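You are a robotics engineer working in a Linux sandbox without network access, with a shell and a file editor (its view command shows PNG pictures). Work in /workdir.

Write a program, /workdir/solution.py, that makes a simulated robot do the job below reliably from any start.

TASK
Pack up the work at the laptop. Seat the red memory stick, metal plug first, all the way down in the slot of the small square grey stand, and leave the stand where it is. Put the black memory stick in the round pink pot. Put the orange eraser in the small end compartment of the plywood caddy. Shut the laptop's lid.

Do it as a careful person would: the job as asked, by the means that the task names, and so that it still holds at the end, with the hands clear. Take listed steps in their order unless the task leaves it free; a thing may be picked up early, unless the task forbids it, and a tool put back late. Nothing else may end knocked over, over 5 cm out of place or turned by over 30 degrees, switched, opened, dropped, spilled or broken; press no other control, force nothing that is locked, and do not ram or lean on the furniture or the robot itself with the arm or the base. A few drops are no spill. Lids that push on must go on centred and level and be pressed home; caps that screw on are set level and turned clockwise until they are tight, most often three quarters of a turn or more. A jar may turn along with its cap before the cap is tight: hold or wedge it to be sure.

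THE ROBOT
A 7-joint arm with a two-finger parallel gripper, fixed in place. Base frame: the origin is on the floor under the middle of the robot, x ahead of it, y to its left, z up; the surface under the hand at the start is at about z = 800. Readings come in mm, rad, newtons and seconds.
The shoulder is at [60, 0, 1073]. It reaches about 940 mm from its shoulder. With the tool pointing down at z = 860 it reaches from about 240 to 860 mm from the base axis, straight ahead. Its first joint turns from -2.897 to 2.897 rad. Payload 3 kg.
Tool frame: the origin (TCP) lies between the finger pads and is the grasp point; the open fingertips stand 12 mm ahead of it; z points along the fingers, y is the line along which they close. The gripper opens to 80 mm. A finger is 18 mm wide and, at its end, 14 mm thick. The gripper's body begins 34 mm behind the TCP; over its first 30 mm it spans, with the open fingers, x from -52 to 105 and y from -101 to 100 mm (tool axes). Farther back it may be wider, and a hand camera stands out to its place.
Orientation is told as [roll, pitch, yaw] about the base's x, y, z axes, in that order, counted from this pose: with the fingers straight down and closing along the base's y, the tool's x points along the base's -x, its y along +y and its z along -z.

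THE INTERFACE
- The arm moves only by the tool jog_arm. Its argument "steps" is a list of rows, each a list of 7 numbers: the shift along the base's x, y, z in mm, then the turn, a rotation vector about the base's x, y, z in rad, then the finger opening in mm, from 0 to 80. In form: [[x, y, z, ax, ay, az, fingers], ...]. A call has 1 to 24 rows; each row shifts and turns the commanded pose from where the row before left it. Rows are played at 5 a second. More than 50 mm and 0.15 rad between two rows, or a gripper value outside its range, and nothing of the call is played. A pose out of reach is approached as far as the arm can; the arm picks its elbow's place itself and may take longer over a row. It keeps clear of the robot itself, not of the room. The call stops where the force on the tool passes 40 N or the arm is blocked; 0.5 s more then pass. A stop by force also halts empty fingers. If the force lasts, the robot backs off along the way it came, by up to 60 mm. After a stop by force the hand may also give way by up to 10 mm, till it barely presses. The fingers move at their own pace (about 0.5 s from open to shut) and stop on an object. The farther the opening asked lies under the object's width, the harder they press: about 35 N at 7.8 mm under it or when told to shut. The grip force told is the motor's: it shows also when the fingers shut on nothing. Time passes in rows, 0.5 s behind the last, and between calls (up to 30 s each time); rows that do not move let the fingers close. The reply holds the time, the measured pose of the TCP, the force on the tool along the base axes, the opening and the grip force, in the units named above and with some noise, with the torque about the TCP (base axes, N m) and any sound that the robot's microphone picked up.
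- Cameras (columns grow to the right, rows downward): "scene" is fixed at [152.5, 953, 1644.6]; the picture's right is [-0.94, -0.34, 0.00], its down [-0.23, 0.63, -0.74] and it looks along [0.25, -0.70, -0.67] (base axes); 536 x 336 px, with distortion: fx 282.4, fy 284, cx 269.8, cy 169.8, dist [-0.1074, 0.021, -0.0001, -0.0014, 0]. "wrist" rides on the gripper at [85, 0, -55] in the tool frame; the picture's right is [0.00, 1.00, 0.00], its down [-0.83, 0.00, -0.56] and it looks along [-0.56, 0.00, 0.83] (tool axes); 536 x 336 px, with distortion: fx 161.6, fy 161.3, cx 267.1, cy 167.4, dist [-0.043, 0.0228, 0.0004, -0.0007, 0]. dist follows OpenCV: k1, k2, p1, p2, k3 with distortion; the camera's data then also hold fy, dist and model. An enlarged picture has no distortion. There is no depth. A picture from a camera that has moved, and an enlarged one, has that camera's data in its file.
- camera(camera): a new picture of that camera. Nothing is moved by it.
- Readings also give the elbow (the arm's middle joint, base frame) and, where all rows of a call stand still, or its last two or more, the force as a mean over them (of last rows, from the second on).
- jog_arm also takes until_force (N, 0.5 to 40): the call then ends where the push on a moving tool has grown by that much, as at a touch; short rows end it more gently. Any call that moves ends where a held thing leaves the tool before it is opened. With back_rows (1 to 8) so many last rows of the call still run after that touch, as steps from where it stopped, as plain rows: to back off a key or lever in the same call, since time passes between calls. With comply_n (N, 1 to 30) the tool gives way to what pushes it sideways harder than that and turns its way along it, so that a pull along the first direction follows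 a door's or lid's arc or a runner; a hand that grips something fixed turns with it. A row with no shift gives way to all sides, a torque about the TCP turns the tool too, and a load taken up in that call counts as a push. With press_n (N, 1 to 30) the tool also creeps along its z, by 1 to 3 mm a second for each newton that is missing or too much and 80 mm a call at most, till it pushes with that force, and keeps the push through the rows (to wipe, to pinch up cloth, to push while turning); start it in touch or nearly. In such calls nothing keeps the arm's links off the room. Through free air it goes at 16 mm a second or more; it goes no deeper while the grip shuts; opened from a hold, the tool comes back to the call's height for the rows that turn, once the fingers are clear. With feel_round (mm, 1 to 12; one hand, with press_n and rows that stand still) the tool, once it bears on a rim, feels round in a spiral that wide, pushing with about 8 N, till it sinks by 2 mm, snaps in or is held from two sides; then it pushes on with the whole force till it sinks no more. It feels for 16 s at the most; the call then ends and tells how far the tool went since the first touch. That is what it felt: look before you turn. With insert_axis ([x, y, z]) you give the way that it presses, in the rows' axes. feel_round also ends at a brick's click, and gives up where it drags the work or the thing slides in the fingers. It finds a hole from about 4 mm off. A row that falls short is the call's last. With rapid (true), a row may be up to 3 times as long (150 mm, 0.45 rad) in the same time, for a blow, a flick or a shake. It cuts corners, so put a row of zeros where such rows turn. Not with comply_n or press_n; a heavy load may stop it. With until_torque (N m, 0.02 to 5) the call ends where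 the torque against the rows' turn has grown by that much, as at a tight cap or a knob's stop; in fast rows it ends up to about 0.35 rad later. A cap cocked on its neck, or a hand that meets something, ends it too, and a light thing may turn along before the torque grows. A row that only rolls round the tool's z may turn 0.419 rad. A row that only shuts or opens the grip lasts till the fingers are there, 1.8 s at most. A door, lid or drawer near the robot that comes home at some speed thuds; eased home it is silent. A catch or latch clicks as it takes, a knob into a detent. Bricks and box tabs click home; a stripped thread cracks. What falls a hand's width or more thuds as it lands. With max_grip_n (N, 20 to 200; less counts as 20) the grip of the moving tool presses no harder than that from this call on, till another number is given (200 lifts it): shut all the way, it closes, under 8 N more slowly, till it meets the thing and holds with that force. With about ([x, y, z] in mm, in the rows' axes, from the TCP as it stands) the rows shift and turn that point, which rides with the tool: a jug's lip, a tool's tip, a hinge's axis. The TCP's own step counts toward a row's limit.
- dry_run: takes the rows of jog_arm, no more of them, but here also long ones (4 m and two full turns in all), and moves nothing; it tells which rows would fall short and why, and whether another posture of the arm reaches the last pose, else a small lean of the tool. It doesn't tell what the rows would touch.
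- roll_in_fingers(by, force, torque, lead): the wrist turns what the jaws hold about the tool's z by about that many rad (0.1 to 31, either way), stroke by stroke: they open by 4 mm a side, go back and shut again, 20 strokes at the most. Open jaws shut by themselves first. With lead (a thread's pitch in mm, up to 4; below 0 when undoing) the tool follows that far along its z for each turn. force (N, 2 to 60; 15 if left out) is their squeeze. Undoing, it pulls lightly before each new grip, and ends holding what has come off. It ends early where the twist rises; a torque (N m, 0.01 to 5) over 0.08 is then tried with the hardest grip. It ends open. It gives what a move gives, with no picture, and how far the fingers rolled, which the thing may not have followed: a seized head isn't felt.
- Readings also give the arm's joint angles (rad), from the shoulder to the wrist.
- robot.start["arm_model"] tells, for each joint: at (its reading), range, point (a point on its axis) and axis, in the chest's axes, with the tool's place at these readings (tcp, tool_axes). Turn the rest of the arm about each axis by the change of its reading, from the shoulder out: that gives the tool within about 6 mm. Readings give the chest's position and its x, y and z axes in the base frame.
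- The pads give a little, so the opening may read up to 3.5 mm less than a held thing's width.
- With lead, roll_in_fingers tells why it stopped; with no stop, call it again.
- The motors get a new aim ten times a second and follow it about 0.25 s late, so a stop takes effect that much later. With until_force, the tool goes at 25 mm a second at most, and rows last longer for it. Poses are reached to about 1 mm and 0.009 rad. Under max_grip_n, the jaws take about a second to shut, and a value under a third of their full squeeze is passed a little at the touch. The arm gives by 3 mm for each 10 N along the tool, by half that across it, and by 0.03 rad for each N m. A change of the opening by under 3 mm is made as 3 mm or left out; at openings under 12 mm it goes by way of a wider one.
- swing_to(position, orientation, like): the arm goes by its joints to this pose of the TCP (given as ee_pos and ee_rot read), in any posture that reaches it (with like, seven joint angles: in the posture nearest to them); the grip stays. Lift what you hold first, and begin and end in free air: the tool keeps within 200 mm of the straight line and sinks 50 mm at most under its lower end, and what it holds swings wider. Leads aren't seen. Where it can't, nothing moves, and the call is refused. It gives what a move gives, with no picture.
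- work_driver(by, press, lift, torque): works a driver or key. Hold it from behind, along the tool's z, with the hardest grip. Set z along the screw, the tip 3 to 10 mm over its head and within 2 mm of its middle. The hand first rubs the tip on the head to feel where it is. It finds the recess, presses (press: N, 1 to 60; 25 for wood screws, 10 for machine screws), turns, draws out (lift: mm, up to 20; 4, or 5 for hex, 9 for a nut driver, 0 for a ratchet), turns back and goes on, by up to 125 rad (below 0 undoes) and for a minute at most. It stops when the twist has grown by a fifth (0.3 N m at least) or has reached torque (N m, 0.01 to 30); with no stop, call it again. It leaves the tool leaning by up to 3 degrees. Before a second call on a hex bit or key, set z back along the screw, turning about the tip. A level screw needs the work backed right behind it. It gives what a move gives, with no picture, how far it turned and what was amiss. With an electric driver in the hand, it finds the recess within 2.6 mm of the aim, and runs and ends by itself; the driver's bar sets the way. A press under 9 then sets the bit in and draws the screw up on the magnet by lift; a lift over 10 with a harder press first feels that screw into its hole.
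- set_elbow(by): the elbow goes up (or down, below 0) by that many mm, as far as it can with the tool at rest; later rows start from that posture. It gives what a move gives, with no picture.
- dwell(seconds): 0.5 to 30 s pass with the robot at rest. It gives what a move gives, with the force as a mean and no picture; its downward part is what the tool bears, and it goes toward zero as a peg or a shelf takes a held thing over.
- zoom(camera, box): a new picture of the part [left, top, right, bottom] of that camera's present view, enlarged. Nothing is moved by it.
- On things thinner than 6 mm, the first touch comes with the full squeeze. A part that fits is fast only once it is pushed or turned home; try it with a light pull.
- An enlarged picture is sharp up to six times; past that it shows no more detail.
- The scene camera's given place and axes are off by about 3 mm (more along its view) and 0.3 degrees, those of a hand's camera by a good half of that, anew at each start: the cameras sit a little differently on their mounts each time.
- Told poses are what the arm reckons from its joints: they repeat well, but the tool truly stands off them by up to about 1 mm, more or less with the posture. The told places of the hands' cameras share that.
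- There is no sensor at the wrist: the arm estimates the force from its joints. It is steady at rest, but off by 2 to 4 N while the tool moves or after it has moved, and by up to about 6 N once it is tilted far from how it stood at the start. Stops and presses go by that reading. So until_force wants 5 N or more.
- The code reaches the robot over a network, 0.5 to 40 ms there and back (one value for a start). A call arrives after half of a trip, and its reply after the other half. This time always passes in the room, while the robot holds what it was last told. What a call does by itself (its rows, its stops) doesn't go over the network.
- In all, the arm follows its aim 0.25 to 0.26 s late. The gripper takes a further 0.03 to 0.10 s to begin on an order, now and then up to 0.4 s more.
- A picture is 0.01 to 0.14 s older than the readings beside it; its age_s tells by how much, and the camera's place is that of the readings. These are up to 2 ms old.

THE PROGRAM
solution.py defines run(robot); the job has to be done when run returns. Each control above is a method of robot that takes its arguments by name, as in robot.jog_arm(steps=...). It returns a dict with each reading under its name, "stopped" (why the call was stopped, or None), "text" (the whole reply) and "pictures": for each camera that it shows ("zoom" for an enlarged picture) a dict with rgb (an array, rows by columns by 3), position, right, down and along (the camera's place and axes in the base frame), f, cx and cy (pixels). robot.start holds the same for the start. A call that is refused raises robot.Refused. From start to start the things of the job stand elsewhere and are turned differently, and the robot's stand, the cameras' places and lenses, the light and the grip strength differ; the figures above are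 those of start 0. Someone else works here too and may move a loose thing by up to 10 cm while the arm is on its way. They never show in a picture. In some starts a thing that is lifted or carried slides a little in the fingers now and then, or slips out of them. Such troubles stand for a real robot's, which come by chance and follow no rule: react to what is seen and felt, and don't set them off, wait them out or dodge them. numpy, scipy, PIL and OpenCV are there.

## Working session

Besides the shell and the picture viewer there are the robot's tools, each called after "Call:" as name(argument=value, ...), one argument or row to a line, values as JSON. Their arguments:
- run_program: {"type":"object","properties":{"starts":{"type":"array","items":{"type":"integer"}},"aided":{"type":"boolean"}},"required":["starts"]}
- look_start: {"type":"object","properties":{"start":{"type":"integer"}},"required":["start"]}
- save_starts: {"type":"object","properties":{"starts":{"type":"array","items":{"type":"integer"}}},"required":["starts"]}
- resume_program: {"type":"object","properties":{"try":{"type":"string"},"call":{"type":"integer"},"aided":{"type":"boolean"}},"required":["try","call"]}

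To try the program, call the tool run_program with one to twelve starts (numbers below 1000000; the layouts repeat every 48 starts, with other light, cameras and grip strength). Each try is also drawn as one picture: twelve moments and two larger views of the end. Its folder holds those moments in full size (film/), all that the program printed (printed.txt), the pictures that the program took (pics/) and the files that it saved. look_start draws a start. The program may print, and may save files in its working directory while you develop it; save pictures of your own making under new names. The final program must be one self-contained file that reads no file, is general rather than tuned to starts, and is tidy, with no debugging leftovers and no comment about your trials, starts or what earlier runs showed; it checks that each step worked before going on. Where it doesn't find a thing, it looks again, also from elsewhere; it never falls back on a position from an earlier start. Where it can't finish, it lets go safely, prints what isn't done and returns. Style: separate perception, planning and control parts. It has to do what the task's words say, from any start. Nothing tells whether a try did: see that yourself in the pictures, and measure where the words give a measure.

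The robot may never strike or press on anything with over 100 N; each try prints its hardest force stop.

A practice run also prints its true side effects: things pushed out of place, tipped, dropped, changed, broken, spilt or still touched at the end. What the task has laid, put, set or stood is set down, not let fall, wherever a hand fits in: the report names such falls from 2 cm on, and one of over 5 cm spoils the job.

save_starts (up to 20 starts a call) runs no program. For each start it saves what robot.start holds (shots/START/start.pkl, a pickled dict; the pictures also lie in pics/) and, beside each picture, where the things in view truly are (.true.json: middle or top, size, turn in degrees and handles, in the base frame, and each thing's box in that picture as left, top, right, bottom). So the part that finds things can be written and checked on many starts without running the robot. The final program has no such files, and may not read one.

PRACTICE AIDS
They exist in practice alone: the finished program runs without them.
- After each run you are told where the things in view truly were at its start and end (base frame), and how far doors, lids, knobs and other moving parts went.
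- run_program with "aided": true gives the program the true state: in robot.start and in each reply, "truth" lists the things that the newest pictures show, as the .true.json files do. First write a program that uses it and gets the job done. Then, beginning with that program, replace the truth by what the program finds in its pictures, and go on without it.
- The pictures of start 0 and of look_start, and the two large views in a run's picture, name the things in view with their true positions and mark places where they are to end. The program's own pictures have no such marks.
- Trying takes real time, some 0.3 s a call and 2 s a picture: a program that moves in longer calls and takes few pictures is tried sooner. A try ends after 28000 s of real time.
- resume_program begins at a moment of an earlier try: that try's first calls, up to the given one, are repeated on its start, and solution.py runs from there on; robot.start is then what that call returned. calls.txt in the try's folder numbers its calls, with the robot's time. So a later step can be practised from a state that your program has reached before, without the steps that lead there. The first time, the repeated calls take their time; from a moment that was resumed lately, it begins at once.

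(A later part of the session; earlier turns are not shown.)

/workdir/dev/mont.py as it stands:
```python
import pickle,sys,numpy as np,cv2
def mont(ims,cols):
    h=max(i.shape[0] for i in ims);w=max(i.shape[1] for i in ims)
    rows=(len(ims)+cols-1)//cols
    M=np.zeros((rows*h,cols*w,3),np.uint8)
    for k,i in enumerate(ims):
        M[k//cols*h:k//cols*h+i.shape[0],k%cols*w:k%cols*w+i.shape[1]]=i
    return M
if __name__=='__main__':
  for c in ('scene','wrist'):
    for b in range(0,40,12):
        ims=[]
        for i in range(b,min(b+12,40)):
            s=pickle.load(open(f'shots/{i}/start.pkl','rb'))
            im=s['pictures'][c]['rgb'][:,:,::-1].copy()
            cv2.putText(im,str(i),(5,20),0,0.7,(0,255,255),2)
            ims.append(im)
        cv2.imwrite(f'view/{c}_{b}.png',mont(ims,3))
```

```bash
cd /workdir && cat src/43_things.py
```

```text
# ======================================================================================
# Perception: the things
# ======================================================================================

# For each loose thing its colour, the height at which it is sought, and the sides of a square that this
# colour fills and of one that it leaves nearly empty.
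SPOT_MARKS = {"red stick": ("red", 5, 12, 50), "black stick": ("black", 5, 12, 50), "eraser": ("orange", 9, 16, 60),
              "pot": ("pink", 25, 32, 110), "stand": ("grey", 12, 32, 72), "caddy": ("plywood", 45, 110, 380)}
# For each colour the finest detail, the least area and the widest gap of a patch.
PATCH_SIZES = {"red": (1.5, 60, 1), "black": (2.5, 60, 1), "orange": (2.5, 60, 1), "pink": (2, 400, 6),
               "plywood": (9, 9000, 44)}
HALF_TURN_OF_YAWS = np.arange(12) * np.pi / 12


def likely_spots(views, name, bench, count=3):
    """Points on the bench where these views show a patch that could be the named thing, the likeliest first."""
    colour, height, inner, outer = SPOT_MARKS[name]
    points, score = MAP_POINTS + height * UP, 0

    def share(cells, side):
        return ndimage.uniform_filter(cells, 2 * int(side / MAP_CELL / 2) + 1)

    def around(cells):
        return (1.4 ** 2 * share(cells, 1.4 * outer) - share(cells, outer)) / (1.4 ** 2 - 1)

    for view in views:
        pixels = view.pixels(points)
        own, wood = read_image(view.coloured(colour), pixels), read_image(view.bare_wood, pixels)
        filled = share(own, inner)
        score = np.maximum(score, (filled - around(own) + 0.5 * around(wood) + 0.2 * share(own, 1.6 * inner)) * (filled > 0.35))
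    from_wall = -bench.local(points)[..., 0]
    score[(from_wall < 0) | (from_wall > bench.p[:2] @ bench.R[:2, 0] - 150) | (norm(points - SHOULDER) > 1100)] = 0
    spots = []
    while len(spots) < count and score.max() > 0.6:
        spots.append(points[score == score.max()][0])
        score[norm(points - spots[-1]) < outer / 2] = 0
    return spots


def patches(view, colour, near, within):
    """The silhouettes of one colour near a point; black ones without the shadows round them."""
    mask = view.coloured(colour)
    first = next(silhouettes(view, mask, near, within, 4.0, 60), None) if colour == "black" else None
    if first:
        core = view.fill(view.on_level(first.middle, near[2]) + 5 * np.vstack([np.eye(3), -np.eye(3)])) & mask
        if core.any():
            _, blue, light = np.median(view.tint[core], 0)
            mask &= (view.tint[..., 2] < 0.72 * light) & (view.tint[..., 1] > 0.55 * blue)
    return silhouettes(view, mask, near, within, *PATCH_SIZES[colour])


def coloured_outline(name):
    """Points of the thing's own frame that span its coloured part, and the radius that goes round them."""
    if name == "pot":
        return np.vstack([radius * level(np.arange(32) * np.pi / 16) + height * UP for radius, height in POT_PROFILE]), 0.0
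    if name == "caddy":
        corners = np.stack(grid([-1, 1], [-1, 1], [1]), -1)
        within_dark_rim = (*np.subtract(CADDY_HALF, CADDY_WALL), CADDY_HEIGHT)
        return np.vstack([corners * (*CADDY_HALF, 0), corners * within_dark_rim]), 0.0
    shape = SHAPES[name]
    return np.stack(grid(*[[-1, 1]] * 3), -1) * (np.array(shape.half) - shape.rounding), shape.rounding


def is_still_at(view, name, pose):
    """Whether the picture shows a loose thing where it is thought to be."""
    if name == "stand":
        seen = fit_stand(view, pose, view.unblocked & ~view.coloured("red"))
        return seen is not None and pose.gap(seen)[0] < 4 and pose.gap(seen)[1] < rad(4)
    if name == "caddy":
        return caddy_shift(view, pose) < 9
    points, radius = coloured_outline(name)
    points, slack = pose.place(points), 2.2 if name == "pot" else 3.0
    found = patches(view, SPOT_MARKS[name][0], points.mean(0), 30 + np.ptp(points, axis=0).max() / 2)
    return any(np.abs(patch.misfit(points, radius)).mean() < slack for patch in found)


def find_loose(view, name, near, within, scene):
    """The pose of a loose thing that lies within so many mm of a point, or None."""
    if name in SHAPES:
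        return find_carried(view, SHAPES[name], near, within, scene)
    return {"pot": find_pot, "caddy": find_caddy, "stand": find_stand}[name](view, near, within)


# ----- the sticks and the eraser -----

def end_evidence(view, shape, pose):
    """How clearly something sticks out of the coloured part at its +x end, and how clearly it has a plug's holes."""
    up, side = (2, 1) if abs(pose.R[2, 2]) > 0.7 else (1, 2)
    top = np.eye(3)[up] * np.sign(pose.R[2, up]) * shape.tip[up - 1]

    def colours(xs, offsets):
        x, offset = grid(xs, offsets)
        points = pose.place(top + x[:, None] * [1, 0, 0] + offset[:, None] * np.eye(3)[side])
        return view.sample(view.tint * TINT_WEIGHTS, points).reshape(len(xs), len(offsets), 3)

    half = shape.tip[side - 1]
    xs = np.r_[np.linspace(shape.half[0] + 3, shape.half[0] + 4, 2), np.linspace(shape.ends[1] - 3, shape.ends[1] - 1.5, 4)]
    on, beside = np.median(colours(xs, np.linspace(-0.5, 0.5, 5) * half), 1), colours(xs, [-half - 6, half + 6])
    evidence = np.median(np.minimum(norm(on[:, None] - beside).min(1), 1))
    if shape is not ERASER and up == 2:
        light = colours(shape.ends[1] - HOLE_FROM_TIP + np.arange(-1.5, 1.6, 0.5), [-HOLE_APART / 2, 0, HOLE_APART / 2])[..., 2]
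        evidence += np.clip((light[:, 1] - light[:, ::2].max(1)).max(), 0, 0.6)
    return evidence


def find_carried(view, shape, near, within, scene):
    """The pose of a stick or the eraser that rests within so many mm of a point, or None."""
    rests = [(FLAT, shape.half[2], 0.0), (ON_EDGE, shape.half[1], 0.1)]
    if shape is not ERASER:
        rests.append((PLUG_DOWN, shape.ends[1], 0.1))
    for patch in patches(view, shape.colour, near, within):
        fits = []
        for top in scene.support_heights(view.on_level(patch.middle, TABLE + 12)):
            for attitude, height, doubt in rests:
                pose, misfit = patch.fit(*coloured_outline(shape.name), attitude, top + height, HALF_TURN_OF_YAWS, 0.6)
                fits.append((misfit + doubt + 0.1 * (top > TABLE), pose))
        misfit, pose = min(fits, key=lambda fit: fit[0])
        if misfit > 0.7 + 0.6 / view.scale(pose.p) or patch.cut_off.mean() > 0.5:
            continue
        if is_upright(pose):
            return pose
        either_way = [pose, Pose(pose.p, turn_z(np.pi) @ pose.R)]
        evidence = [end_evidence(view, shape, way) for way in either_way]
        if max(evidence) > 0.15:
            return either_way[np.argmax(evidence)]
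    return None


# ----- the pot and the caddy -----

def find_pot(view, near, within):
    for patch in patches(view, "pink", near, within):
        pose, misfit = patch.fit(*coloured_outline("pot"), FLAT, TABLE, [0.0], 2.0)
        if misfit < 2.0 and patch.cut_off.mean() < 0.5:
            return pose
    return None


def find_caddy(view, near, within):
    """The caddy's pose. The black lead that stands beside the small end compartment tells its ends apart."""
    for patch in patches(view, "plywood", near, within):
        pose, misfit = patch.fit(*coloured_outline("caddy"), FLAT, TABLE, HALF_TURN_OF_YAWS, 3.0)
        if misfit > 4.5 or patch.cut_off.mean() > 0.45:
            continue
        either_way = [pose, pose @ Pose.flat(0, 0, 0, np.pi)]
        angle, aside = grid(np.linspace(0.35, np.pi - 0.35, 15), np.linspace(-8, 8, 9))
        arch = np.c_[69 + aside, 54 * np.cos(angle), CADDY_HEIGHT + 54 * np.sin(angle)]
        darkness = [view.sample(view.coloured("black"), way.place(arch)).reshape(15, 9).max(1).mean() for way in either_way]
        return either_way[np.argmax(darkness)]
    return None


def caddy_shift(view, caddy):
    """How far the caddy has to be shifted to cover most plywood and least bench and wall; it may be partly out of view."""
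    coarse = np.s_[::4, ::4]
    evidence = (view.coloured("plywood") - 0.7 * (view.coloured("wood") | view.coloured("wall")))[coarse]
    rays = view.lens.rays(view.lens.all_pixels()[coarse]) @ view.camera.R.T @ caddy.R
    bounds = np.array([(*np.negative(CADDY_HALF), 0), (*CADDY_HALF, CADDY_HEIGHT)]) - caddy.local(view.camera.p)

    def score(shift):
        enters, leaves = np.sort((bounds + shift)[:, None, None] / rays, 0)
        return evidence[np.maximum(enters.max(-1), 0) < leaves.min(-1)].sum() - 0.2 * norm(shift)

    steps = [0, -5, 5, -12, 12, -25, 25, -50, 50, -80, 80]
    return norm(max(np.stack(grid(steps, steps, [0]), -1), key=score))


def area_through(view, opening, mask):
    """How many square mm of a mask show through an opening."""
    return (view.fill(opening) & mask).sum() / view.scale(opening.mean(0)) ** 2


def stick_in_pot(view, pot):
    """An empty pot is pink all through; a stick in it shows as black and bare metal."""
    mouth = pot.place(POT_MOUTH * level(np.arange(16) * np.pi / 8) + POT_HEIGHT * UP)
    return area_through(view, mouth, view.coloured("dull")) > 15


def eraser_in_caddy(view, caddy):
    """The eraser shows by its orange sleeve or, standing on end, by its white rubber alone."""
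    (x0, y0), (x1, y1) = COMPARTMENT
    mouth = caddy.place(rectangle_edges((x0, x1), (y0, y1), CADDY_HEIGHT)[:, 0])
    return area_through(view, mouth, view.coloured("orange") | view.coloured("wall")) > 50


# ----- the stand -----

def seen_block_edges(frame, x_span, y_span, height, camera):
    """The edges that outline a block whose top lies in this frame: those of its foot on the sides that show."""
    edges = rectangle_edges(x_span, y_span, 0)
    outward = np.cross(edges[:, 1] - edges[:, 0], UP)
    edges[dot(outward, frame.local(camera) - edges[:, 0]) > 0, :, 2] = -height
    return edges


def fit_stand(view, guess, usable, free_height=False):
    """The stand's pose, refined on those of its edges that lie in usable pixels, or None."""
    (x, y), (slot_x, slot_y) = STAND_HALF, SLOT_HALF
    edges = np.vstack([seen_block_edges(guess, (-x, x), (-y, y), STAND_HEIGHT, view.camera.p),
                       rectangle_edges((-slot_x, slot_x), (-slot_y, slot_y), 0)])
    values, share = fit_edges(view, lambda values: Pose.flat(*values).place(edges), np.r_[guess.p, guess.yaw],
                              np.array([10, 10, 5 if free_height else 0.01, 0.3]),
                              np.maximum(view.scale(guess.p) * np.array([2.5, 1.2, 0.5]), 2), usable)
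    return Pose.flat(*values) if share > 0.65 else None


def find_stand(view, near, within):
    return find_plugged_stand(view, near, within) or find_empty_stand(view, near, within)


def find_empty_stand(view, near, within):
    """An even grey square with sharp edges and a dark middle."""
    x, y = STAND_HALF
    pattern = [("grey", 1.0, (2 - x, x - 2), (2 - y, y - 2)), ("contrast", -1.5, (4 - x, x - 4), (4 - y, y - 4)),
               ("dark", 1.0, (-5, 5), (-1, 1)), ("dark", -1.0, (-12, 12), (-9, 9))]
    for sign in (1, -1):
        pattern += [("contrast", 0.3, (sign * x, sign * x), (-y, y)), ("contrast", 0.3, (-x, x), (sign * y, sign * y))]
    top = np.r_[near[:2], TABLE + STAND_HEIGHT]
    guess, score = match_pattern([view], pattern, top, within, np.arange(30) * np.pi / 30, 1.0)
    return fit_stand(view, guess, view.unblocked) if score > 1.7 else None


def beside_stick(view, stick):
    """The pixels that show neither the hand nor the red stick in about this pose."""
    tip = np.stack(grid([0, RED_STICK.ends[1] + 0.3], [-7.2, 7.2], [-2.6, 2.6]), -1)
    body = np.stack(grid([RED_STICK.ends[0], RED_STICK.half[0]], [-9.5, 9.5], [-5, 5]), -1)
    return view.unblocked & ~view.fill(stick.place(tip), stick.place(body))


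def find_plugged_stand(view, near, within):
    """The stand under the red stick, if that stands in its slot, however deep."""
    seated_height = seated_stick(Pose.flat(0, 0, TABLE + STAND_HEIGHT, 0)).p[2]
    for patch in patches(view, "red", np.r_[near[:2], seated_height], within):
        for proud in (0, 5, 10):
            stick, misfit = patch.fit(*coloured_outline(RED_STICK.name), PLUG_DOWN, seated_height + proud, HALF_TURN_OF_YAWS, 0.6)
            guess = Pose.flat(*stick.p[:2], TABLE + STAND_HEIGHT, heading(stick.R[:, 1]))
            stand = fit_stand(view, guess, beside_stick(view, stick)) if misfit < 1.5 else None
            if stand:
                return stand
    return None


def find_plug(view, tip):
    """Where the tip of a downward plug is, told by its two holes, or None. Its height and its direction are
    those of the pose expected, whose x lies along the plug's width."""
    holes_at = tip.R @ [0, np.sign(tip.local(view.camera.p)[1]) * RED_STICK.tip[1], HOLE_FROM_TIP]
    x, z = np.meshgrid(*[np.arange(-10, 10.01, 0.1)] * 2, indexing="ij")
    face = tip.place(np.stack([x, 0 * x, z], -1)) + holes_at
    light = view.sample(np.log(view.rgb.mean(-1) + 10), face)
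    square = ndimage.uniform_filter(light, 13)
    darker = np.min([np.roll(square, (i, j), (0, 1)) for i, j in ((19, 0), (-19, 0), (0, 20), (0, -20))], 0) - square
    apart = int(10 * HOLE_APART)
    pair = np.minimum(darker[:-apart], darker[apart:])[20:-20, 25:-25]
    if pair.max() < 0.12:
        return None
    first, holes = np.add(np.unravel_index(pair.argmax(), pair.shape), (20, 25)), []
    for i, j in (first, first + (apart, 0)):
        part = np.s_[i - 17:i + 18, j - 17:j + 18]
        weights = np.maximum(square[i, j] + 0.6 * darker[i, j] - light[part], 0)
        holes.append(weights.ravel() @ face[part].reshape(-1, 3) / weights.sum())
    return view.on_level(view.pixels(np.mean(holes, 0)), tip.p[2] + HOLE_FROM_TIP) - holes_at


def sight_plug(view, stand, in_tool):
    """For a held stick whose plug rests on the stand: the stand's pose and that of the plug's tip, or None."""
    stick = view.tool @ in_tool
    stick = stick.shifted((stand.p - stick.place([RED_STICK.ends[1], 0, 0])) * UP)
    stand = fit_stand(view, stand, beside_stick(view, stick), free_height=True)
    if stand is None:
        return None
    tip = Pose.flat(*stick.place([RED_STICK.ends[1], 0, 0])[:2], stand.p[2], heading(stick.R[:, 1]))
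    seen = find_plug(view, tip)
    return stand, tip if seen is None else Pose(seen, tip.R)


def plug_depth(view, stand):
    """How deep the plug of a red stick that stands over the slot reaches into it, told by the lower end of
    its body; None if none stands there. The camera has to face the stick's broad side."""
    stand = fit_stand(view, stand, beside_stick(view, seated_stick(stand).shifted(5 * UP)), free_height=True)
    if stand is None:
        return None
    heights = np.arange(-2, 45, 0.1)
    x, z = np.meshgrid([-6.6, -6.1, -5.6, 5.6, 6.1, 6.6], heights)
    face = stand.place(np.stack([x, 0 * x + 3.3 * np.sign(stand.local(view.camera.p)[1]), z], -1))
    red, hidden = (view.sample(mask, face).mean(1) > 0.4 for mask in (view.coloured("red"), ~view.unblocked))
    foot = heights[red.argmax()]
    upper_end = (heights > foot + 25) & (heights < foot + 29)
    return PLUG_LENGTH - foot if red.any() and (red | hidden)[upper_end].any() else None


# ----- the laptop -----

def spot_laptop(views, bench):
    """The open laptop, roughly: a grey palm rest before a dark keyboard, on wood. None if it doesn't show."""
    y, front = LAPTOP_HALF_WIDTH, -LAPTOP_DEPTH
    pattern = [("grey", 1.0, (front + 5, front + 85), (10 - y, y - 10)), ("black", 1.0, (front + 105, -25), (25 - y, y - 25)),
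               ("wood", 0.5, (front - 35, front - 10), (-y, y)), ("wood", 0.25, (front, -60), (y + 10, y + 30)),
               ("wood", 0.25, (front, -60), (-y - 30, -y - 10))]
    middle = bench.place([-350, 0, HINGE_HEIGHT])
    pose, score = match_pattern(views, pattern, middle, 800, bench.yaw + rad(np.arange(-45, 46, 5)), 10.0)
    return pose if score > 2.2 else None


def fit_laptop(view, guess):
    """The laptop's pose, refined on the edges of its base, or None."""
    edges = seen_block_edges(guess.shifted(-2 * UP), (-LAPTOP_DEPTH, 0), (-LAPTOP_HALF_WIDTH, LAPTOP_HALF_WIDTH),
                             HINGE_HEIGHT - 2, view.camera.p)[[0, 2, 3]] - 2 * UP

    def pose(values):
        return Pose.flat(*values[:2], guess.p[2], values[2])

    values, share = fit_edges(view, lambda values: pose(values).place(edges), np.r_[guess.p[:2], guess.yaw],
                              np.array([30, 30, 0.2]), np.maximum(view.scale(guess.p) * np.array([20, 10, 5, 3]), 2),
                              view.unblocked)
    return pose(values) if share > 0.5 else None


def find_lid_angle(view, laptop):
    """The angle at which the lid's side towards the camera fits best: the dark screen or the grey back."""
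    edges_seen, shares = cv2.GaussianBlur(view.contrast, (0, 0), 1.0), np.linspace(0.05, 0.95, 12)
    screen, back = view.coloured("dark"), view.coloured("grey")

    def score(angle):
        lid = lid_frame(laptop, angle)
        colour, (length, half_width, z) = (screen, SCREEN) if lid.local(view.camera.p)[2] > 0 else (
            back, (LAPTOP_DEPTH, LAPTOP_HALF_WIDTH, -LID_BACK))
        edges = rectangle_edges((20, length), (-half_width, half_width), z)[:3]
        outline = lid.place(edges[:, 0] + shares[:, None, None] * (edges[:, 1] - edges[:, 0]))
        face = lid.place(np.stack(grid(shares * length, (2 * shares - 1) * half_width, [z]), -1))
        return view.sample(edges_seen, outline).mean() + view.sample(colour, face).mean()

    return max(rad(np.arange(0, 131.0)), key=score)
```

```bash
cd /workdir && cat dev/pv.py dev/q6.py dev/lib.py; python3 dev/pv.py 2 1.3 runs/031_start28/v065*.pkl runs/031_start34/v013*.pkl runs/031_start34/v014*.pkl runs/031_start34/v015*.pkl runs/031_start34/v078*.pkl runs/031_start34/v090*.pkl
```

```text
import sys,cv2,pickle,os
sys.path.insert(0,'/workdir/dev')
from mont import mont
cols=int(sys.argv[1]); sc=float(sys.argv[2]);ims=[]
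for f in sys.argv[3:]:
    i=pickle.load(open(f,'rb'))['pic']['rgb'][:,:,::-1].copy()
    i=cv2.resize(i,(int(536*sc),int(332*sc)),interpolation=cv2.INTER_CUBIC if sc>1 else cv2.INTER_AREA)
    cv2.putText(i,f.split('start')[-1][:-4],(3,12),0,.42,(255,0,255),1);ims.append(i)
cv2.imwrite('/workdir/view/a.png',mont(ims,cols))
import sys;sys.path.insert(0,'/workdir/dev')
from lib import *
import numpy as np
np.set_printoptions(suppress=True,precision=0,linewidth=200)
S=load()
def scene_of(r):
    last=sample(S,sorted(glob.glob(r+'/v*.pkl'))[-1])
    views=[]
    for f in sorted(glob.glob(r+'/v0[01]*sweep*')):
        d=pickle.load(open(f,'rb'));views.append(S.View(d['pic'],d['width'],last.d['offset']))
    d=pickle.load(open(sorted(glob.glob(r+'/v*inspect_red*'))[1],'rb'))
    sc=S.Scene()
    for n,(p,R) in d['poses'].items(): sc.put(n,S.Pose(p,R))
    sc.plan,sc.wall_fittings=S.map_bench(views,sc),S.map_wall(views,sc)
    return sc,last
if __name__=='__main__':
  for s in (23,21,24,22,16):
    sc,last=scene_of(f'/workdir/runs/023_start{s}');L=last.sc.poses['laptop']
    print(s,L.local(sc.poses['bench'].p))
    for b in sc.wall_fittings:
        c=L.local(b.corners());print('   ',c.min(0)+[0,0,812],c.max(0)+[0,0,812])
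    if s==23:
        q=np.array([0.653, 0.81, 0.386, 1.11, -0.309, 1.115, -1.321]);c,r=S.arm_spheres(q);print(np.c_[L.local(c)+[0,0,812],r]);print(S.Space(sc,21).clearance(q[None]))
import glob,sys,pickle,json,os
def source(extra=()):
    return ''.join(open(f).read() for f in sorted(glob.glob('/workdir/src/*.py'))+['/workdir/dev/'+e for e in extra])
def load(extra=('truth.py',)):
    name=f'sol{os.getpid()}'
    open(f'/tmp/{name}.py','w').write(source(extra))
    sys.path.insert(0,'/tmp')
    m=__import__(name); return m
def things(i):
    return [t for c in ('scene','wrist') for t in json.load(open(f'/workdir/shots/{i}/pics/000_{c}.true.json'))['things']]
def start(i): return pickle.load(open(f'/workdir/shots/{i}/start.pkl','rb'))
OFF={}
def offset(S,r):
    import numpy as np
    if r not in OFF: OFF[r]=np.median([S.camera_offset(S.View(pickle.load(open(f,'rb'))['pic'],80.)) for f in sorted(glob.glob(r+'/v00[1-4]*.pkl'))],0)
    return OFF[r]
WOOD={}
def wood(S,r):
    if r not in WOOD:
        ds=[pickle.load(open(f,'rb')) for f in sorted(glob.glob(r+'/v0[01]*sweep*.pkl'))[:8] or sorted(glob.glob(r+'/v00[1-4]*.pkl'))]
        WOOD[r]=S.wood_colour([d['pic'] for d in ds if d['width'] is not None])
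    return WOOD[r]
def sample(S,f):
    d=pickle.load(open(f,'rb'));V=S.View(d['pic'],d['width'],d['offset'] if 'offset' in d else offset(S,os.path.dirname(f)),wood(S,os.path.dirname(f)) if d['width'] is not None else None);V.d=d;V.name=f.split('start')[-1][:-4]
    if 'truth' in d: V.sc=S.truth_scene(list(d['truth'].values()))
    return V
def show(ims,cols,scale=1.0,names=None):
    import cv2; from mont import mont
    o=[]
    for k,i in enumerate(ims):
        i=cv2.resize(i[:,:,::-1].copy(),None,fx=scale,fy=scale,interpolation=cv2.INTER_AREA if scale<1 else cv2.INTER_CUBIC)
        if names: cv2.putText(i,str(names[k]),(3,12),0,.42,(255,0,255),1)
        o.append(i)
    h=max(i.shape[0] for i in o);w=max(i.shape[1] for i in o)
    o=[cv2.copyMakeBorder(i,0,h-i.shape[0],0,w-i.shape[1],0) for i in o]
    cv2.imwrite('/workdir/view/a.png',mont(o,cols))
```

View /workdir/view/a.png

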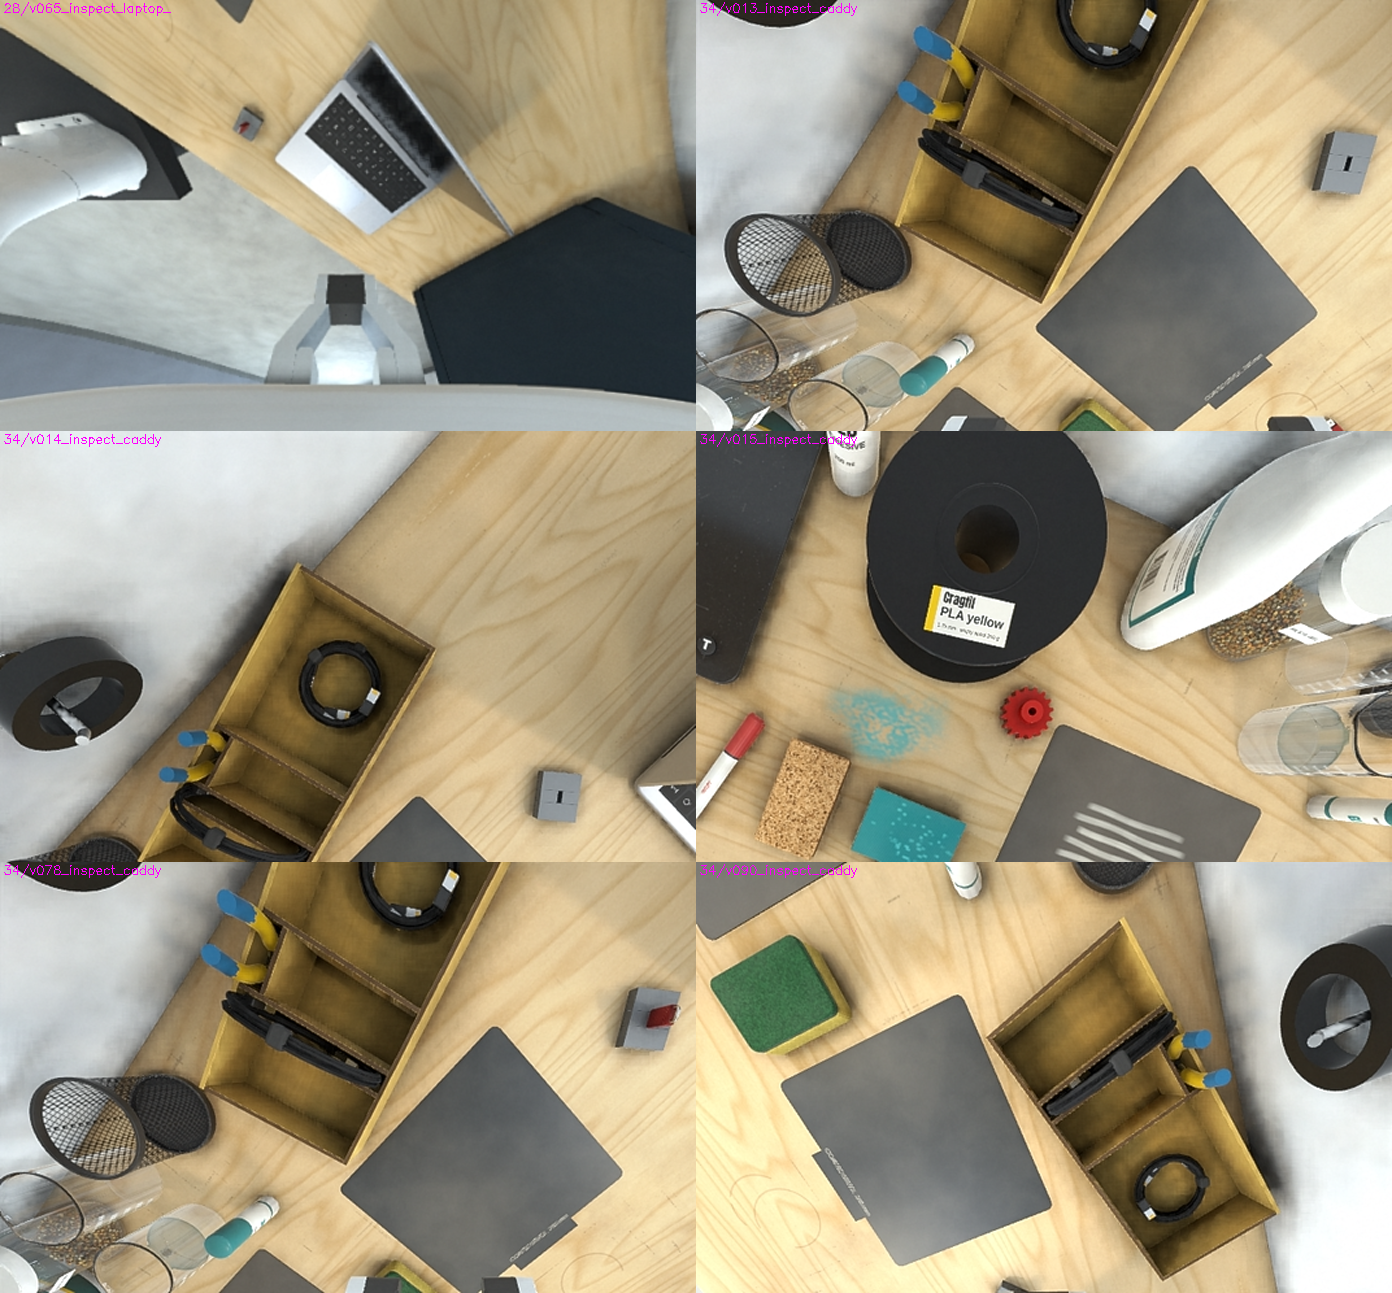

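```bash
cd /workdir && cat src/20_robot.py src/40_view.py src/42_room.py
```

```text
# ======================================================================================
# Models: the robot's kinematics and outline
# ======================================================================================

SHOULDER = np.array([60.0, 0.0, 1073.0])
UPPER_ARM, FOREARM, ELBOW_KINK, WRIST_OFFSET, TOOL_LENGTH = 316.0, 384.0, 82.5, 88.0, 207.0
JOINT_LOW = np.array([-2.862, -1.728, -2.862, 0.105, -2.862, -0.576, -3.648])
JOINT_HIGH = np.array([2.862, 1.728, 2.862, 3.037, 2.862, 3.124, 2.077])
FINGER_TIP, FINGER_HALF_WIDTH, WIDE_OPEN = 12.0, 9.0, 80.0
PAD_CORNER = (9.3, 10.0)      # y, from the pad's face, and z of the pad's outer corner at the fingertip
CAMERA_IN_TOOL = Pose(np.array([85.0, 0.0, -55.0]),
                      np.array([[0.0, -0.827, -0.562], [1.0, 0.0, 0.0], [0.0, -0.562, 0.827]]))


def arm_frames(joints):
    """The tool's pose and the arm's axes and joint centres, for joint angles (..., 7)."""
    joints = np.moveaxis(np.asarray(joints, float), -1, 0)[..., None]
    c, s = np.cos(joints), np.sin(joints)
    shoulder_axis = np.concatenate([-s[0], c[0], 0 * s[0]], -1)
    upper = np.concatenate([c[0] * s[1], s[0] * s[1], c[1]], -1)
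    elbow_axis = c[2] * shoulder_axis + s[2] * np.cross(upper, shoulder_axis)
    kink = np.cross(elbow_axis, upper)
    fore = c[3] * upper + s[3] * kink
    elbow = SHOULDER + UPPER_ARM * upper + ELBOW_KINK * kink
    wrist = elbow + FOREARM * fore - ELBOW_KINK * np.cross(elbow_axis, fore)
    wrist_axis = c[4] * elbow_axis + s[4] * np.cross(fore, elbow_axis)
    z = c[5] * fore + s[5] * np.cross(wrist_axis, fore)
    offset = np.cross(z, wrist_axis)
    x = -c[6] * offset - s[6] * np.cross(z, offset)
    tool = Pose(wrist + WRIST_OFFSET * offset + TOOL_LENGTH * z, np.stack([x, np.cross(z, x), z], -1))
    return tool, dict(elbow=elbow, elbow_axis=elbow_axis, fore=fore, wrist=wrist,
                      wrist_axis=wrist_axis, offset=offset, z=z)


def postures(tool, last_joint):
    """Joint angles (N, M, 7) for N tool poses, four for each value of the last joint; NaN if none."""
    def angle_about(axis, start, end):
        return np.arctan2(dot(np.cross(start, end), axis), dot(start, end))

    x, y, z = (tool.R[:, None, :, k] for k in range(3))
    q7 = np.broadcast_to(last_joint, (len(tool.p), np.shape(last_joint)[-1]))
    offset = -np.cos(q7)[..., None] * x + np.sin(q7)[..., None] * y
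    span = tool.p[:, None] - TOOL_LENGTH * z - WRIST_OFFSET * offset - SHOULDER
    a = 2 * (UPPER_ARM * FOREARM - ELBOW_KINK ** 2)
    b = 2 * ELBOW_KINK * (UPPER_ARM + FOREARM)
    rest = dot(span, span) - UPPER_ARM ** 2 - FOREARM ** 2 - 2 * ELBOW_KINK ** 2
    found = []
    with np.errstate(invalid="ignore", divide="ignore"):
        q4 = np.arctan2(b, a) + np.arccos(rest / np.hypot(a, b))
        c4, s4 = np.cos(q4)[..., None], np.sin(q4)[..., None]
        along = UPPER_ARM * c4 + ELBOW_KINK * s4 + FOREARM
        across = -UPPER_ARM * s4 + ELBOW_KINK * (c4 - 1)
        spread = np.arccos(along[..., 0] / np.hypot(dot(offset, span), dot(z, span)))
        for side in (1, -1):
            q6 = wrap(np.arctan2(dot(offset, span), dot(z, span)) + side * spread - 1.3) + 1.3
            fore = np.cos(q6)[..., None] * z + np.sin(q6)[..., None] * offset
            normal = (span - along * fore) / across
            elbow_axis = np.cross(fore, normal)
            upper = c4 * fore - s4 * normal
            q5 = angle_about(fore, elbow_axis, np.cross(offset, z))
            for lean in (1, -1):
                q1 = heading(lean * upper)
                q2 = lean * np.arccos(np.clip(upper[..., 2], -1, 1))
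                q3 = angle_about(upper, level(q1 + np.pi / 2), elbow_axis)
                found.append(np.stack([q1, q2, q3, q4, q5, q6, q7], -1))
    found = np.concatenate(found, 1)
    found[~((found > JOINT_LOW) & (found < JOINT_HIGH)).all(-1)] = np.nan
    return found


# Upright capsules (place, bottom, top, radius): the column, the shoulder, the mast and its head.
OWN_POSTS = (((60, 0), 740, 1073, 75), ((60, 0), 1073, 1073, 105), ((-165, 158), 740, 1500, 66),
             ((-135, 155), 1500, 1600, 125))


def _row(start, end, count, radius):
    return np.c_[np.linspace(start, end, count), np.full(count, radius)]


PALM_EDGE = (9.0, -32.5)      # x and z of the point beyond which the gripper's body blocks the camera's view
HAND_SPHERES = np.vstack([
    _row((0, -82, -53), (0, 82, -53), 11, 20), _row((0, -75, -80), (0, 75, -80), 7, 27),
    _row((14, -94, -39), (14, 94, -39), 24, 5.5), _row((-14, -94, -39), (-14, 94, -39), 24, 5.5),
    _row((0, 50, -112), (0, 92, -104), 3, 13),                                    # cable
    _row((0, 0, -122), (0, 0, -250), 5, 46), _row((-14, -66, -128), (14, -66, -128), 2, 25),
    _row((32, 0, -94), (78, 0, -76), 6, 7),                                       # camera's stalk
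    _row((91, -5, -65), (91, 5, -65), 2, 17),                                     # camera
    _row((-46, -11, -51), (-46, 11, -51), 4, 8), _row((-41, -6, -66), (-41, 6, -66), 2, 16)])


def finger_spheres(opening):
    """Spheres (x, y, z, radius) along both fingers, in the tool's frame."""
    one = np.array([(x, opening / 2 + y, z, r) for x in (-4, 4) for y, z, r in
                    ((5, 7, 5), (9, 7, 5), (7, -2, 7), (14, -12, 6), (18, -25, 8))])
    return np.vstack([one, one * [1, -1, 1, 1]])


def arm_spheres(joints):
    """Centres (..., K, 3) and radii (K) that cover the arm from its elbow to its wrist."""
    _, f = arm_frames(joints)
    wrist, fore, side = f["wrist"], f["fore"], f["wrist_axis"]
    cap, across = wrist + 94 * side, np.cross(fore, side)
    parts = [(wrist - 11 * side, 54), (wrist + 44 * f["offset"], 50), (wrist + 48 * side, 52),
             (cap + 20 * fore, 37), (cap + 20 * across, 37), (cap - 20 * across, 37),
             (wrist + 88 * f["offset"] - 38 * f["z"], 48),
             (wrist - 55 * fore + 90 * side, 42), (wrist - 105 * fore + 92 * side, 42),
             (wrist - 155 * fore + 76 * side, 48), (wrist - 205 * fore + 24 * side, 60),
             (wrist - 260 * fore, 58), (wrist - 320 * fore, 60),
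             (f["elbow"] + 50 * f["elbow_axis"], 62), (f["elbow"] - 50 * f["elbow_axis"], 62)]
    return np.stack([c for c, _ in parts], -2), np.array([r for _, r in parts], float)


def self_clearance(centres, radii):
    """Least distance of spheres from the robot's own column, shoulder and mast."""
    least = np.inf
    for (x, y), low, high, radius in OWN_POSTS:
        along = centres[..., 2] - np.clip(centres[..., 2], low, high)
        least = np.minimum(least, np.sqrt((centres[..., 0] - x) ** 2 + (centres[..., 1] - y) ** 2 + along ** 2) - radius)
    return (least - radii).min(-1)


def shoulder_clearance(joints, centres, radii):
    """Least distance of spheres from the shoulder's housing, which turns with the first joint."""
    axis, offset = level(joints[..., :1] + np.pi / 2), centres - SHOULDER
    along = np.clip(dot(offset, axis), -90, 90)
    return (norm(offset - along[..., None] * axis) - 64 - radii).min(-1)


# ======================================================================================
# Perception: pictures
# ======================================================================================

def read_image(image, pixels):
    places = np.clip(pixels, -9, 9999).astype(np.float32).reshape(-1, pixels.shape[-2], 2)
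    values = cv2.remap(np.asarray(image, np.float32), places, None, cv2.INTER_LINEAR)
    return values.reshape(pixels.shape[:-1] + image.shape[2:])


@dataclass
class Lens:
    focal: np.ndarray
    centre: np.ndarray
    distortion: tuple
    size: tuple

    @staticmethod
    def of(picture):
        rows, columns, _ = picture["rgb"].shape
        return Lens(np.array([picture["f"], picture.get("fy", picture["f"])], float),
                    np.array([picture["cx"], picture["cy"]], float),
                    tuple(picture.get("dist", (0, 0))[:2]), (columns, rows))

    def _stretch(self, slopes):
        k1, k2 = self.distortion
        r2 = np.minimum(dot(slopes, slopes), 6.0)[..., None]
        return 1 + k1 * r2 + k2 * r2 ** 2

    def pixels(self, points):
        """Where points of the camera's frame show; far outside the picture for those behind it."""
        slopes = points[..., :2] / np.maximum(points[..., 2:], 1e-3)
        return self.centre + self.focal * slopes * self._stretch(slopes)

    def rays(self, pixels):
        slopes = seen = (np.asarray(pixels, float) - self.centre) / self.focal
        for _ in range(12 if any(self.distortion) else 0):
            slopes = seen / self._stretch(slopes)
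        return np.concatenate([slopes, np.ones_like(slopes[..., :1])], -1)

    def all_pixels(self):
        return np.stack(np.meshgrid(*map(np.arange, self.size)), -1)

    def shows(self, pixels, margin=0):
        return ((pixels >= margin) & (pixels <= np.array(self.size) - 1 - margin)).all(-1)

    def window(self, point, radius):
        """The part of the picture to enlarge so that it shows this much round a point of the camera's frame."""
        around = self.pixels(point + radius * np.vstack([np.eye(3), -np.eye(3)]))
        size = np.array(self.size, float)
        extent = size * np.clip((np.ptp(around, axis=0) / size).max(), 1 / 6, 1)
        corner = np.clip(around.mean(0) - extent / 2, 0, size - extent)
        return np.r_[corner, corner + extent]


def log_colours(rgb):
    """For each pixel its redness, blueness and lightness, as logarithms."""
    red, green, blue = np.moveaxis(np.log(cv2.GaussianBlur(rgb.astype(np.float32), (0, 0), 0.6) + 6), -1, 0)
    return np.stack([red - green, blue - green, (red + green + blue) / 3], -1)


def wood_colour(pictures):
    """The colour in which a camera shows the bench. Whatever its cast, wood and plain grey are the two commonest
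    colours of a wide view, and they lie a fixed step apart."""
    colours, step = np.vstack([log_colours(picture["rgb"]).reshape(-1, 3) for picture in pictures]), 0.01
    lit, bins = colours[colours[:, 2] > LIT], np.arange(-1, 1, step)
    counts = ndimage.gaussian_filter(np.histogram2d(*lit[:, :2].T, bins)[0], 3)
    paired = counts * ndimage.shift(counts, np.divide(WOOD_FROM_GREY, step), order=0)
    hue = bins[list(np.unravel_index(paired.argmax(), paired.shape))] + step / 2
    return np.median(lit[norm(lit[:, :2] - hue) < 0.08], 0)


class View:
    """One picture with its camera. For the hand's camera, give the fingers' opening, the camera's offset
    and, unless the view is wide, the colour in which it shows the bench."""

    def __init__(self, picture, opening=None, offset=(0, 0, 0), wood=None):
        self.rgb, self.usual_wood = picture["rgb"], wood_colour([picture]) if wood is None else wood
        self.lens = Lens.of(picture)
        axes = np.array([picture[k] for k in ("right", "down", "along")], float).T
        stated = Pose(np.array(picture["position"], float), Rotation.from_matrix(axes).as_matrix())
        self.tool, self.opening = stated @ CAMERA_IN_TOOL.inverse(), opening
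        self.camera = stated.shifted(self.tool.R @ offset)

    def pixels(self, points):
        return self.lens.pixels(self.camera.local(points))

    def shows(self, points, margin=0):
        return self.lens.shows(self.pixels(points), margin)

    def on_level(self, pixels, height):
        """The points at this height that these pixels show."""
        rays = self.lens.rays(pixels) @ self.camera.R.T
        return self.camera.p + rays * ((height - self.camera.p[2]) / np.minimum(rays[..., 2], -0.02))[..., None]

    def scale(self, point):
        """Pixels for each mm at this point."""
        return self.lens.focal[0] / max(self.camera.local(point)[2], 1.0)

    def sample(self, image, points):
        """The values of an image of this view's size where these points show; 0 where they don't."""
        return read_image(image, self.pixels(points))

    def fill(self, *point_sets):
        """The pixels within the outline of each convex set of points."""
        mask = np.zeros(self.rgb.shape[:2], np.uint8)
        for points in point_sets:
            cv2.fillConvexPoly(mask, cv2.convexHull(np.clip(self.pixels(points), -3000, 3000).astype(np.int32)), 1)
        return mask > 0

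    @cached_property
    def unblocked(self):
        """The pixels that don't show the hand."""
        if self.opening is None:
            return np.ones(self.rgb.shape[:2], bool)
        parts = [((-10.5, 10.5), (-1.5, 16), (-9, 13)), ((-11.5, 11.5), (6, 24), (-22, -7)),
                 ((-12, 12), (9, 29), (-36, -18))]
        corners = [np.stack(grid(x, side * (self.opening / 2 + np.array(y)), z), -1) for x, y, z in parts for side in (1, -1)]
        fingers = self.fill(*map(self.tool.place, corners))
        rays = self.lens.rays(self.lens.all_pixels()) @ CAMERA_IN_TOOL.R.T
        palm = PALM_EDGE - CAMERA_IN_TOOL.p[::2]
        return ~fingers & (rays[..., 0] * palm[1] > rays[..., 2] * palm[0])

    @cached_property
    def tint(self):
        """The colours of the pixels, counted from that of the bench's wood in this picture."""
        colours = log_colours(self.rgb)
        lit, wood = colours[::2, ::2][colours[::2, ::2, 2] > LIT], self.usual_wood
        for radius in (0.15, 0.12, 0.1, 0.08, 0.08):
            alike = lit[norm(lit[:, :2] - wood[:2]) < radius]
            if len(alike) > 400:
                wood = np.median(alike, 0)
        return (colours - wood).astype(np.float32)

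    def coloured(self, colour):
        return COLOURS[colour](*np.moveaxis(self.tint, -1, 0)) & self.unblocked

    @cached_property
    def bare_wood(self):
        """Wood, without the thin seams between other colours that only look like it."""
        return ndimage.binary_opening(self.coloured("wood"), np.ones((4, 4)))

    @cached_property
    def contrast(self):
        """How sharply the colour changes at each pixel, from 0 to 1."""
        slopes = np.array(np.gradient(self.tint * TINT_WEIGHTS, axis=(0, 1)))
        return np.minimum(np.sqrt((slopes ** 2).sum((0, 3))) / 0.12, 1) * self.unblocked


LIT, WOOD_FROM_GREY, TINT_WEIGHTS = 3.7, (0.16, -0.29), np.array([2.0, 2.0, 1.0], np.float32)
COLOURS = {
    "wood": lambda red, blue, light: (np.abs(red) < 0.13) & (np.abs(blue) < 0.15) & (light > -0.9),
    "plywood": lambda red, blue, light: (np.abs(red - 0.05) < 0.17) & (blue < -0.22) & (light > -1.7),
    "grey": lambda red, blue, light: (np.abs(red + 0.2) < 0.15) & (np.abs(blue - 0.33) < 0.18) & (light > -0.75),
    "wall": lambda red, blue, light: (np.abs(red + 0.25) < 0.22) & (np.abs(blue - 0.38) < 0.26) & (light > -0.6),
    "dull": lambda red, blue, light: (np.abs(red + 0.2) < 0.25) & (np.abs(blue - 0.33) < 0.3),
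    "dark": lambda red, blue, light: light < -0.85,
    "black": lambda red, blue, light: (light < -1.0) & (red < 0.1) & (blue > -0.05),
    "red": lambda red, blue, light: (red > 0.42) & (blue > -0.2) & (blue < 0.35 + 0.1 * red),
    "orange": lambda red, blue, light: (red > 0.22) & (blue < -0.15) & (light > -1.0),
    "pink": lambda red, blue, light: (red > 0.15) & (blue > 0.35),
}


# ======================================================================================
# Perception: the bench, its clutter and the wall
# ======================================================================================

MAP_CELL = 4.0
MAP_AXIS = np.arange(-1200, 1200, MAP_CELL)
MAP_POINTS = np.stack(np.meshgrid(MAP_AXIS, MAP_AXIS, [TABLE], indexing="ij"), -1)[:, :, 0]


def wood_borders(view):
    """Points where the bench's wood ends at something grey, and the heading from the wood to the grey."""
    wood, grey = (cv2.GaussianBlur(view.sample(mask, MAP_POINTS), (0, 0), 2.5)
                  for mask in (view.bare_wood, view.coloured("grey")))
    slope = np.stack(np.gradient(grey - wood), -1)
    border = (np.abs(grey - wood) < 0.3) & (grey + wood > 0.7) & (norm(slope) > 0.08)
    outward = unit(slope[border])
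    to_middle = -((grey - wood)[border] / norm(slope[border]))[:, None] * outward
    return MAP_POINTS[border][:, :2] + MAP_CELL * to_middle, heading(outward)


def border_lengths(points, headings, angle, offsets):
    """How much border faces this way at each of these distances from the base."""
    facing = np.abs(wrap(headings - angle)) < rad(14)
    counts, _ = np.histogram(points[facing] @ level(angle)[:2], len(offsets), (offsets[0], offsets[-1]))
    return ndimage.uniform_filter1d(counts.astype(float), 3)


def find_bench(views):
    """The bench's frame, from its front edge and from the farthest long border beyond it, which is the wall's."""
    points, headings = map(np.concatenate, zip(*map(wood_borders, views)))
    angles, near, far = rad(np.arange(0.0, 360.0)), np.arange(-480, -80, 5.0), np.arange(650, 1200, 5.0)
    front = np.array([border_lengths(points, headings, a + np.pi, near) for a in angles])
    k, j = np.unravel_index(front.argmax(), front.shape)
    back = np.max([border_lengths(points, headings, angles[k] + a, far) for a in rad([-1, 0, 1])], 0)
    if front.max() < 10 or back.max() < 5:
        return None
    lines = np.array([-near[j], far[np.flatnonzero(back > 0.5 * back.max())[-1]], angles[k]])
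    parallel = np.abs(wrap(headings - angles[k], np.pi)) < rad(14)
    points, side = points[parallel], (np.cos(headings - angles[k])[parallel] > 0).astype(int)
    for width in (12, 5):
        lines = least_squares(lambda v: points @ level(v[2])[:2] - v[side], lines, loss="arctan", f_scale=width,
                              x_scale=[1, 1, 0.002]).x
    return Pose(lines[1] * level(lines[2]) + TABLE * UP, turn_z(lines[2]))


def background(view, scene):
    """The pixels that show bare bench, bare wall, or a thing whose outline is known."""
    known = [Box(box.pose, box.half + 8).corners() for box in scene.obstacles(without=["bench"])]
    past_bench = scene.poses["bench"].local(view.on_level(view.lens.all_pixels(), TABLE))[..., 0]
    bare_wall = ndimage.binary_erosion(view.coloured("wall")) & (past_bench > -15)
    return (view.bare_wood & (past_bench < 25) | bare_wall | view.fill(*known)) & view.unblocked


def shown_in_any(views, masks, points):
    return np.any([view.sample(mask, points) > 0.5 for view, mask in zip(views, masks)], 0)


def distance_to(cells):
    return MAP_CELL * np.minimum(cv2.distanceTransform((~cells).astype(np.uint8), cv2.DIST_L2, 5), len(cells))


def wider_than(cells, width):
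    """The parts of a map's patches that are at least this wide."""
    return cells & (distance_to(distance_to(~cells) > width / 2) < 0.75 * width)


def map_bench(views, scene):
    """A floor plan. Wide dull patches are flat sheets and what else lies about is low, but for bulky things
    and those that line the wall: they count as tall as far up as they hide the background."""
    behind = [background(view, scene) for view in views]
    from_wall = -scene.poses["bench"].local(MAP_POINTS)[..., 0]
    bare = shown_in_any(views, [view.bare_wood for view in views], MAP_POINTS)
    dull = shown_in_any(views, [view.coloured("dull") for view in views], MAP_POINTS) & ~bare
    sheets = wider_than(ndimage.binary_fill_holes(dull), 130)
    standing = ~shown_in_any(views, behind, MAP_POINTS) & (from_wall > 0) & (from_wall < np.percentile(from_wall[bare], 98))
    kinds = [(wider_than(standing & ~sheets, 24), 40)]
    for height, top, width, depth in ((40, 110, 8, 230), (130, 280, 16, 230), (280, 600, 160, np.inf)):
        standing &= ~shown_in_any(views, behind, MAP_POINTS + height * UP)
        kinds.append((wider_than(standing & (from_wall < depth), width), top))
    return FloorPlan(MAP_POINTS[0, 0, :2], MAP_CELL, distance_to(wider_than(~bare, 8)),
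                     [(distance_to(cells), TABLE + top) for cells, top in kinds])


def map_wall(views, scene):
    """Boxes round all that hangs on the wall, and before the parts of it that no view shows."""
    bench, behind, boxes = scene.poses["bench"], [background(view, scene) for view in views], []
    along = np.arange(-1000, 1000, MAP_CELL)
    for low, high, top, depth in WALL_BANDS:
        heights = np.arange(low, high, MAP_CELL)
        points = bench.place(np.stack(np.meshgrid([0.0], along, heights, indexing="ij"), -1)[0])
        covered = wider_than(~shown_in_any(views, behind, points), 8)
        stretches, _ = ndimage.label(ndimage.maximum_filter1d(covered.any(1), 7))
        for (span,) in ndimage.find_objects(stretches):
            rows = heights[covered[span].any(0)]
            boxes.append(Box.spanning(bench, (-depth, along[span][0] + 8, rows[0]),
                                      (0, along[span][-1] - 8, min(rows[-1] + MAP_CELL, top) if top == high else top)))
    return boxes
```

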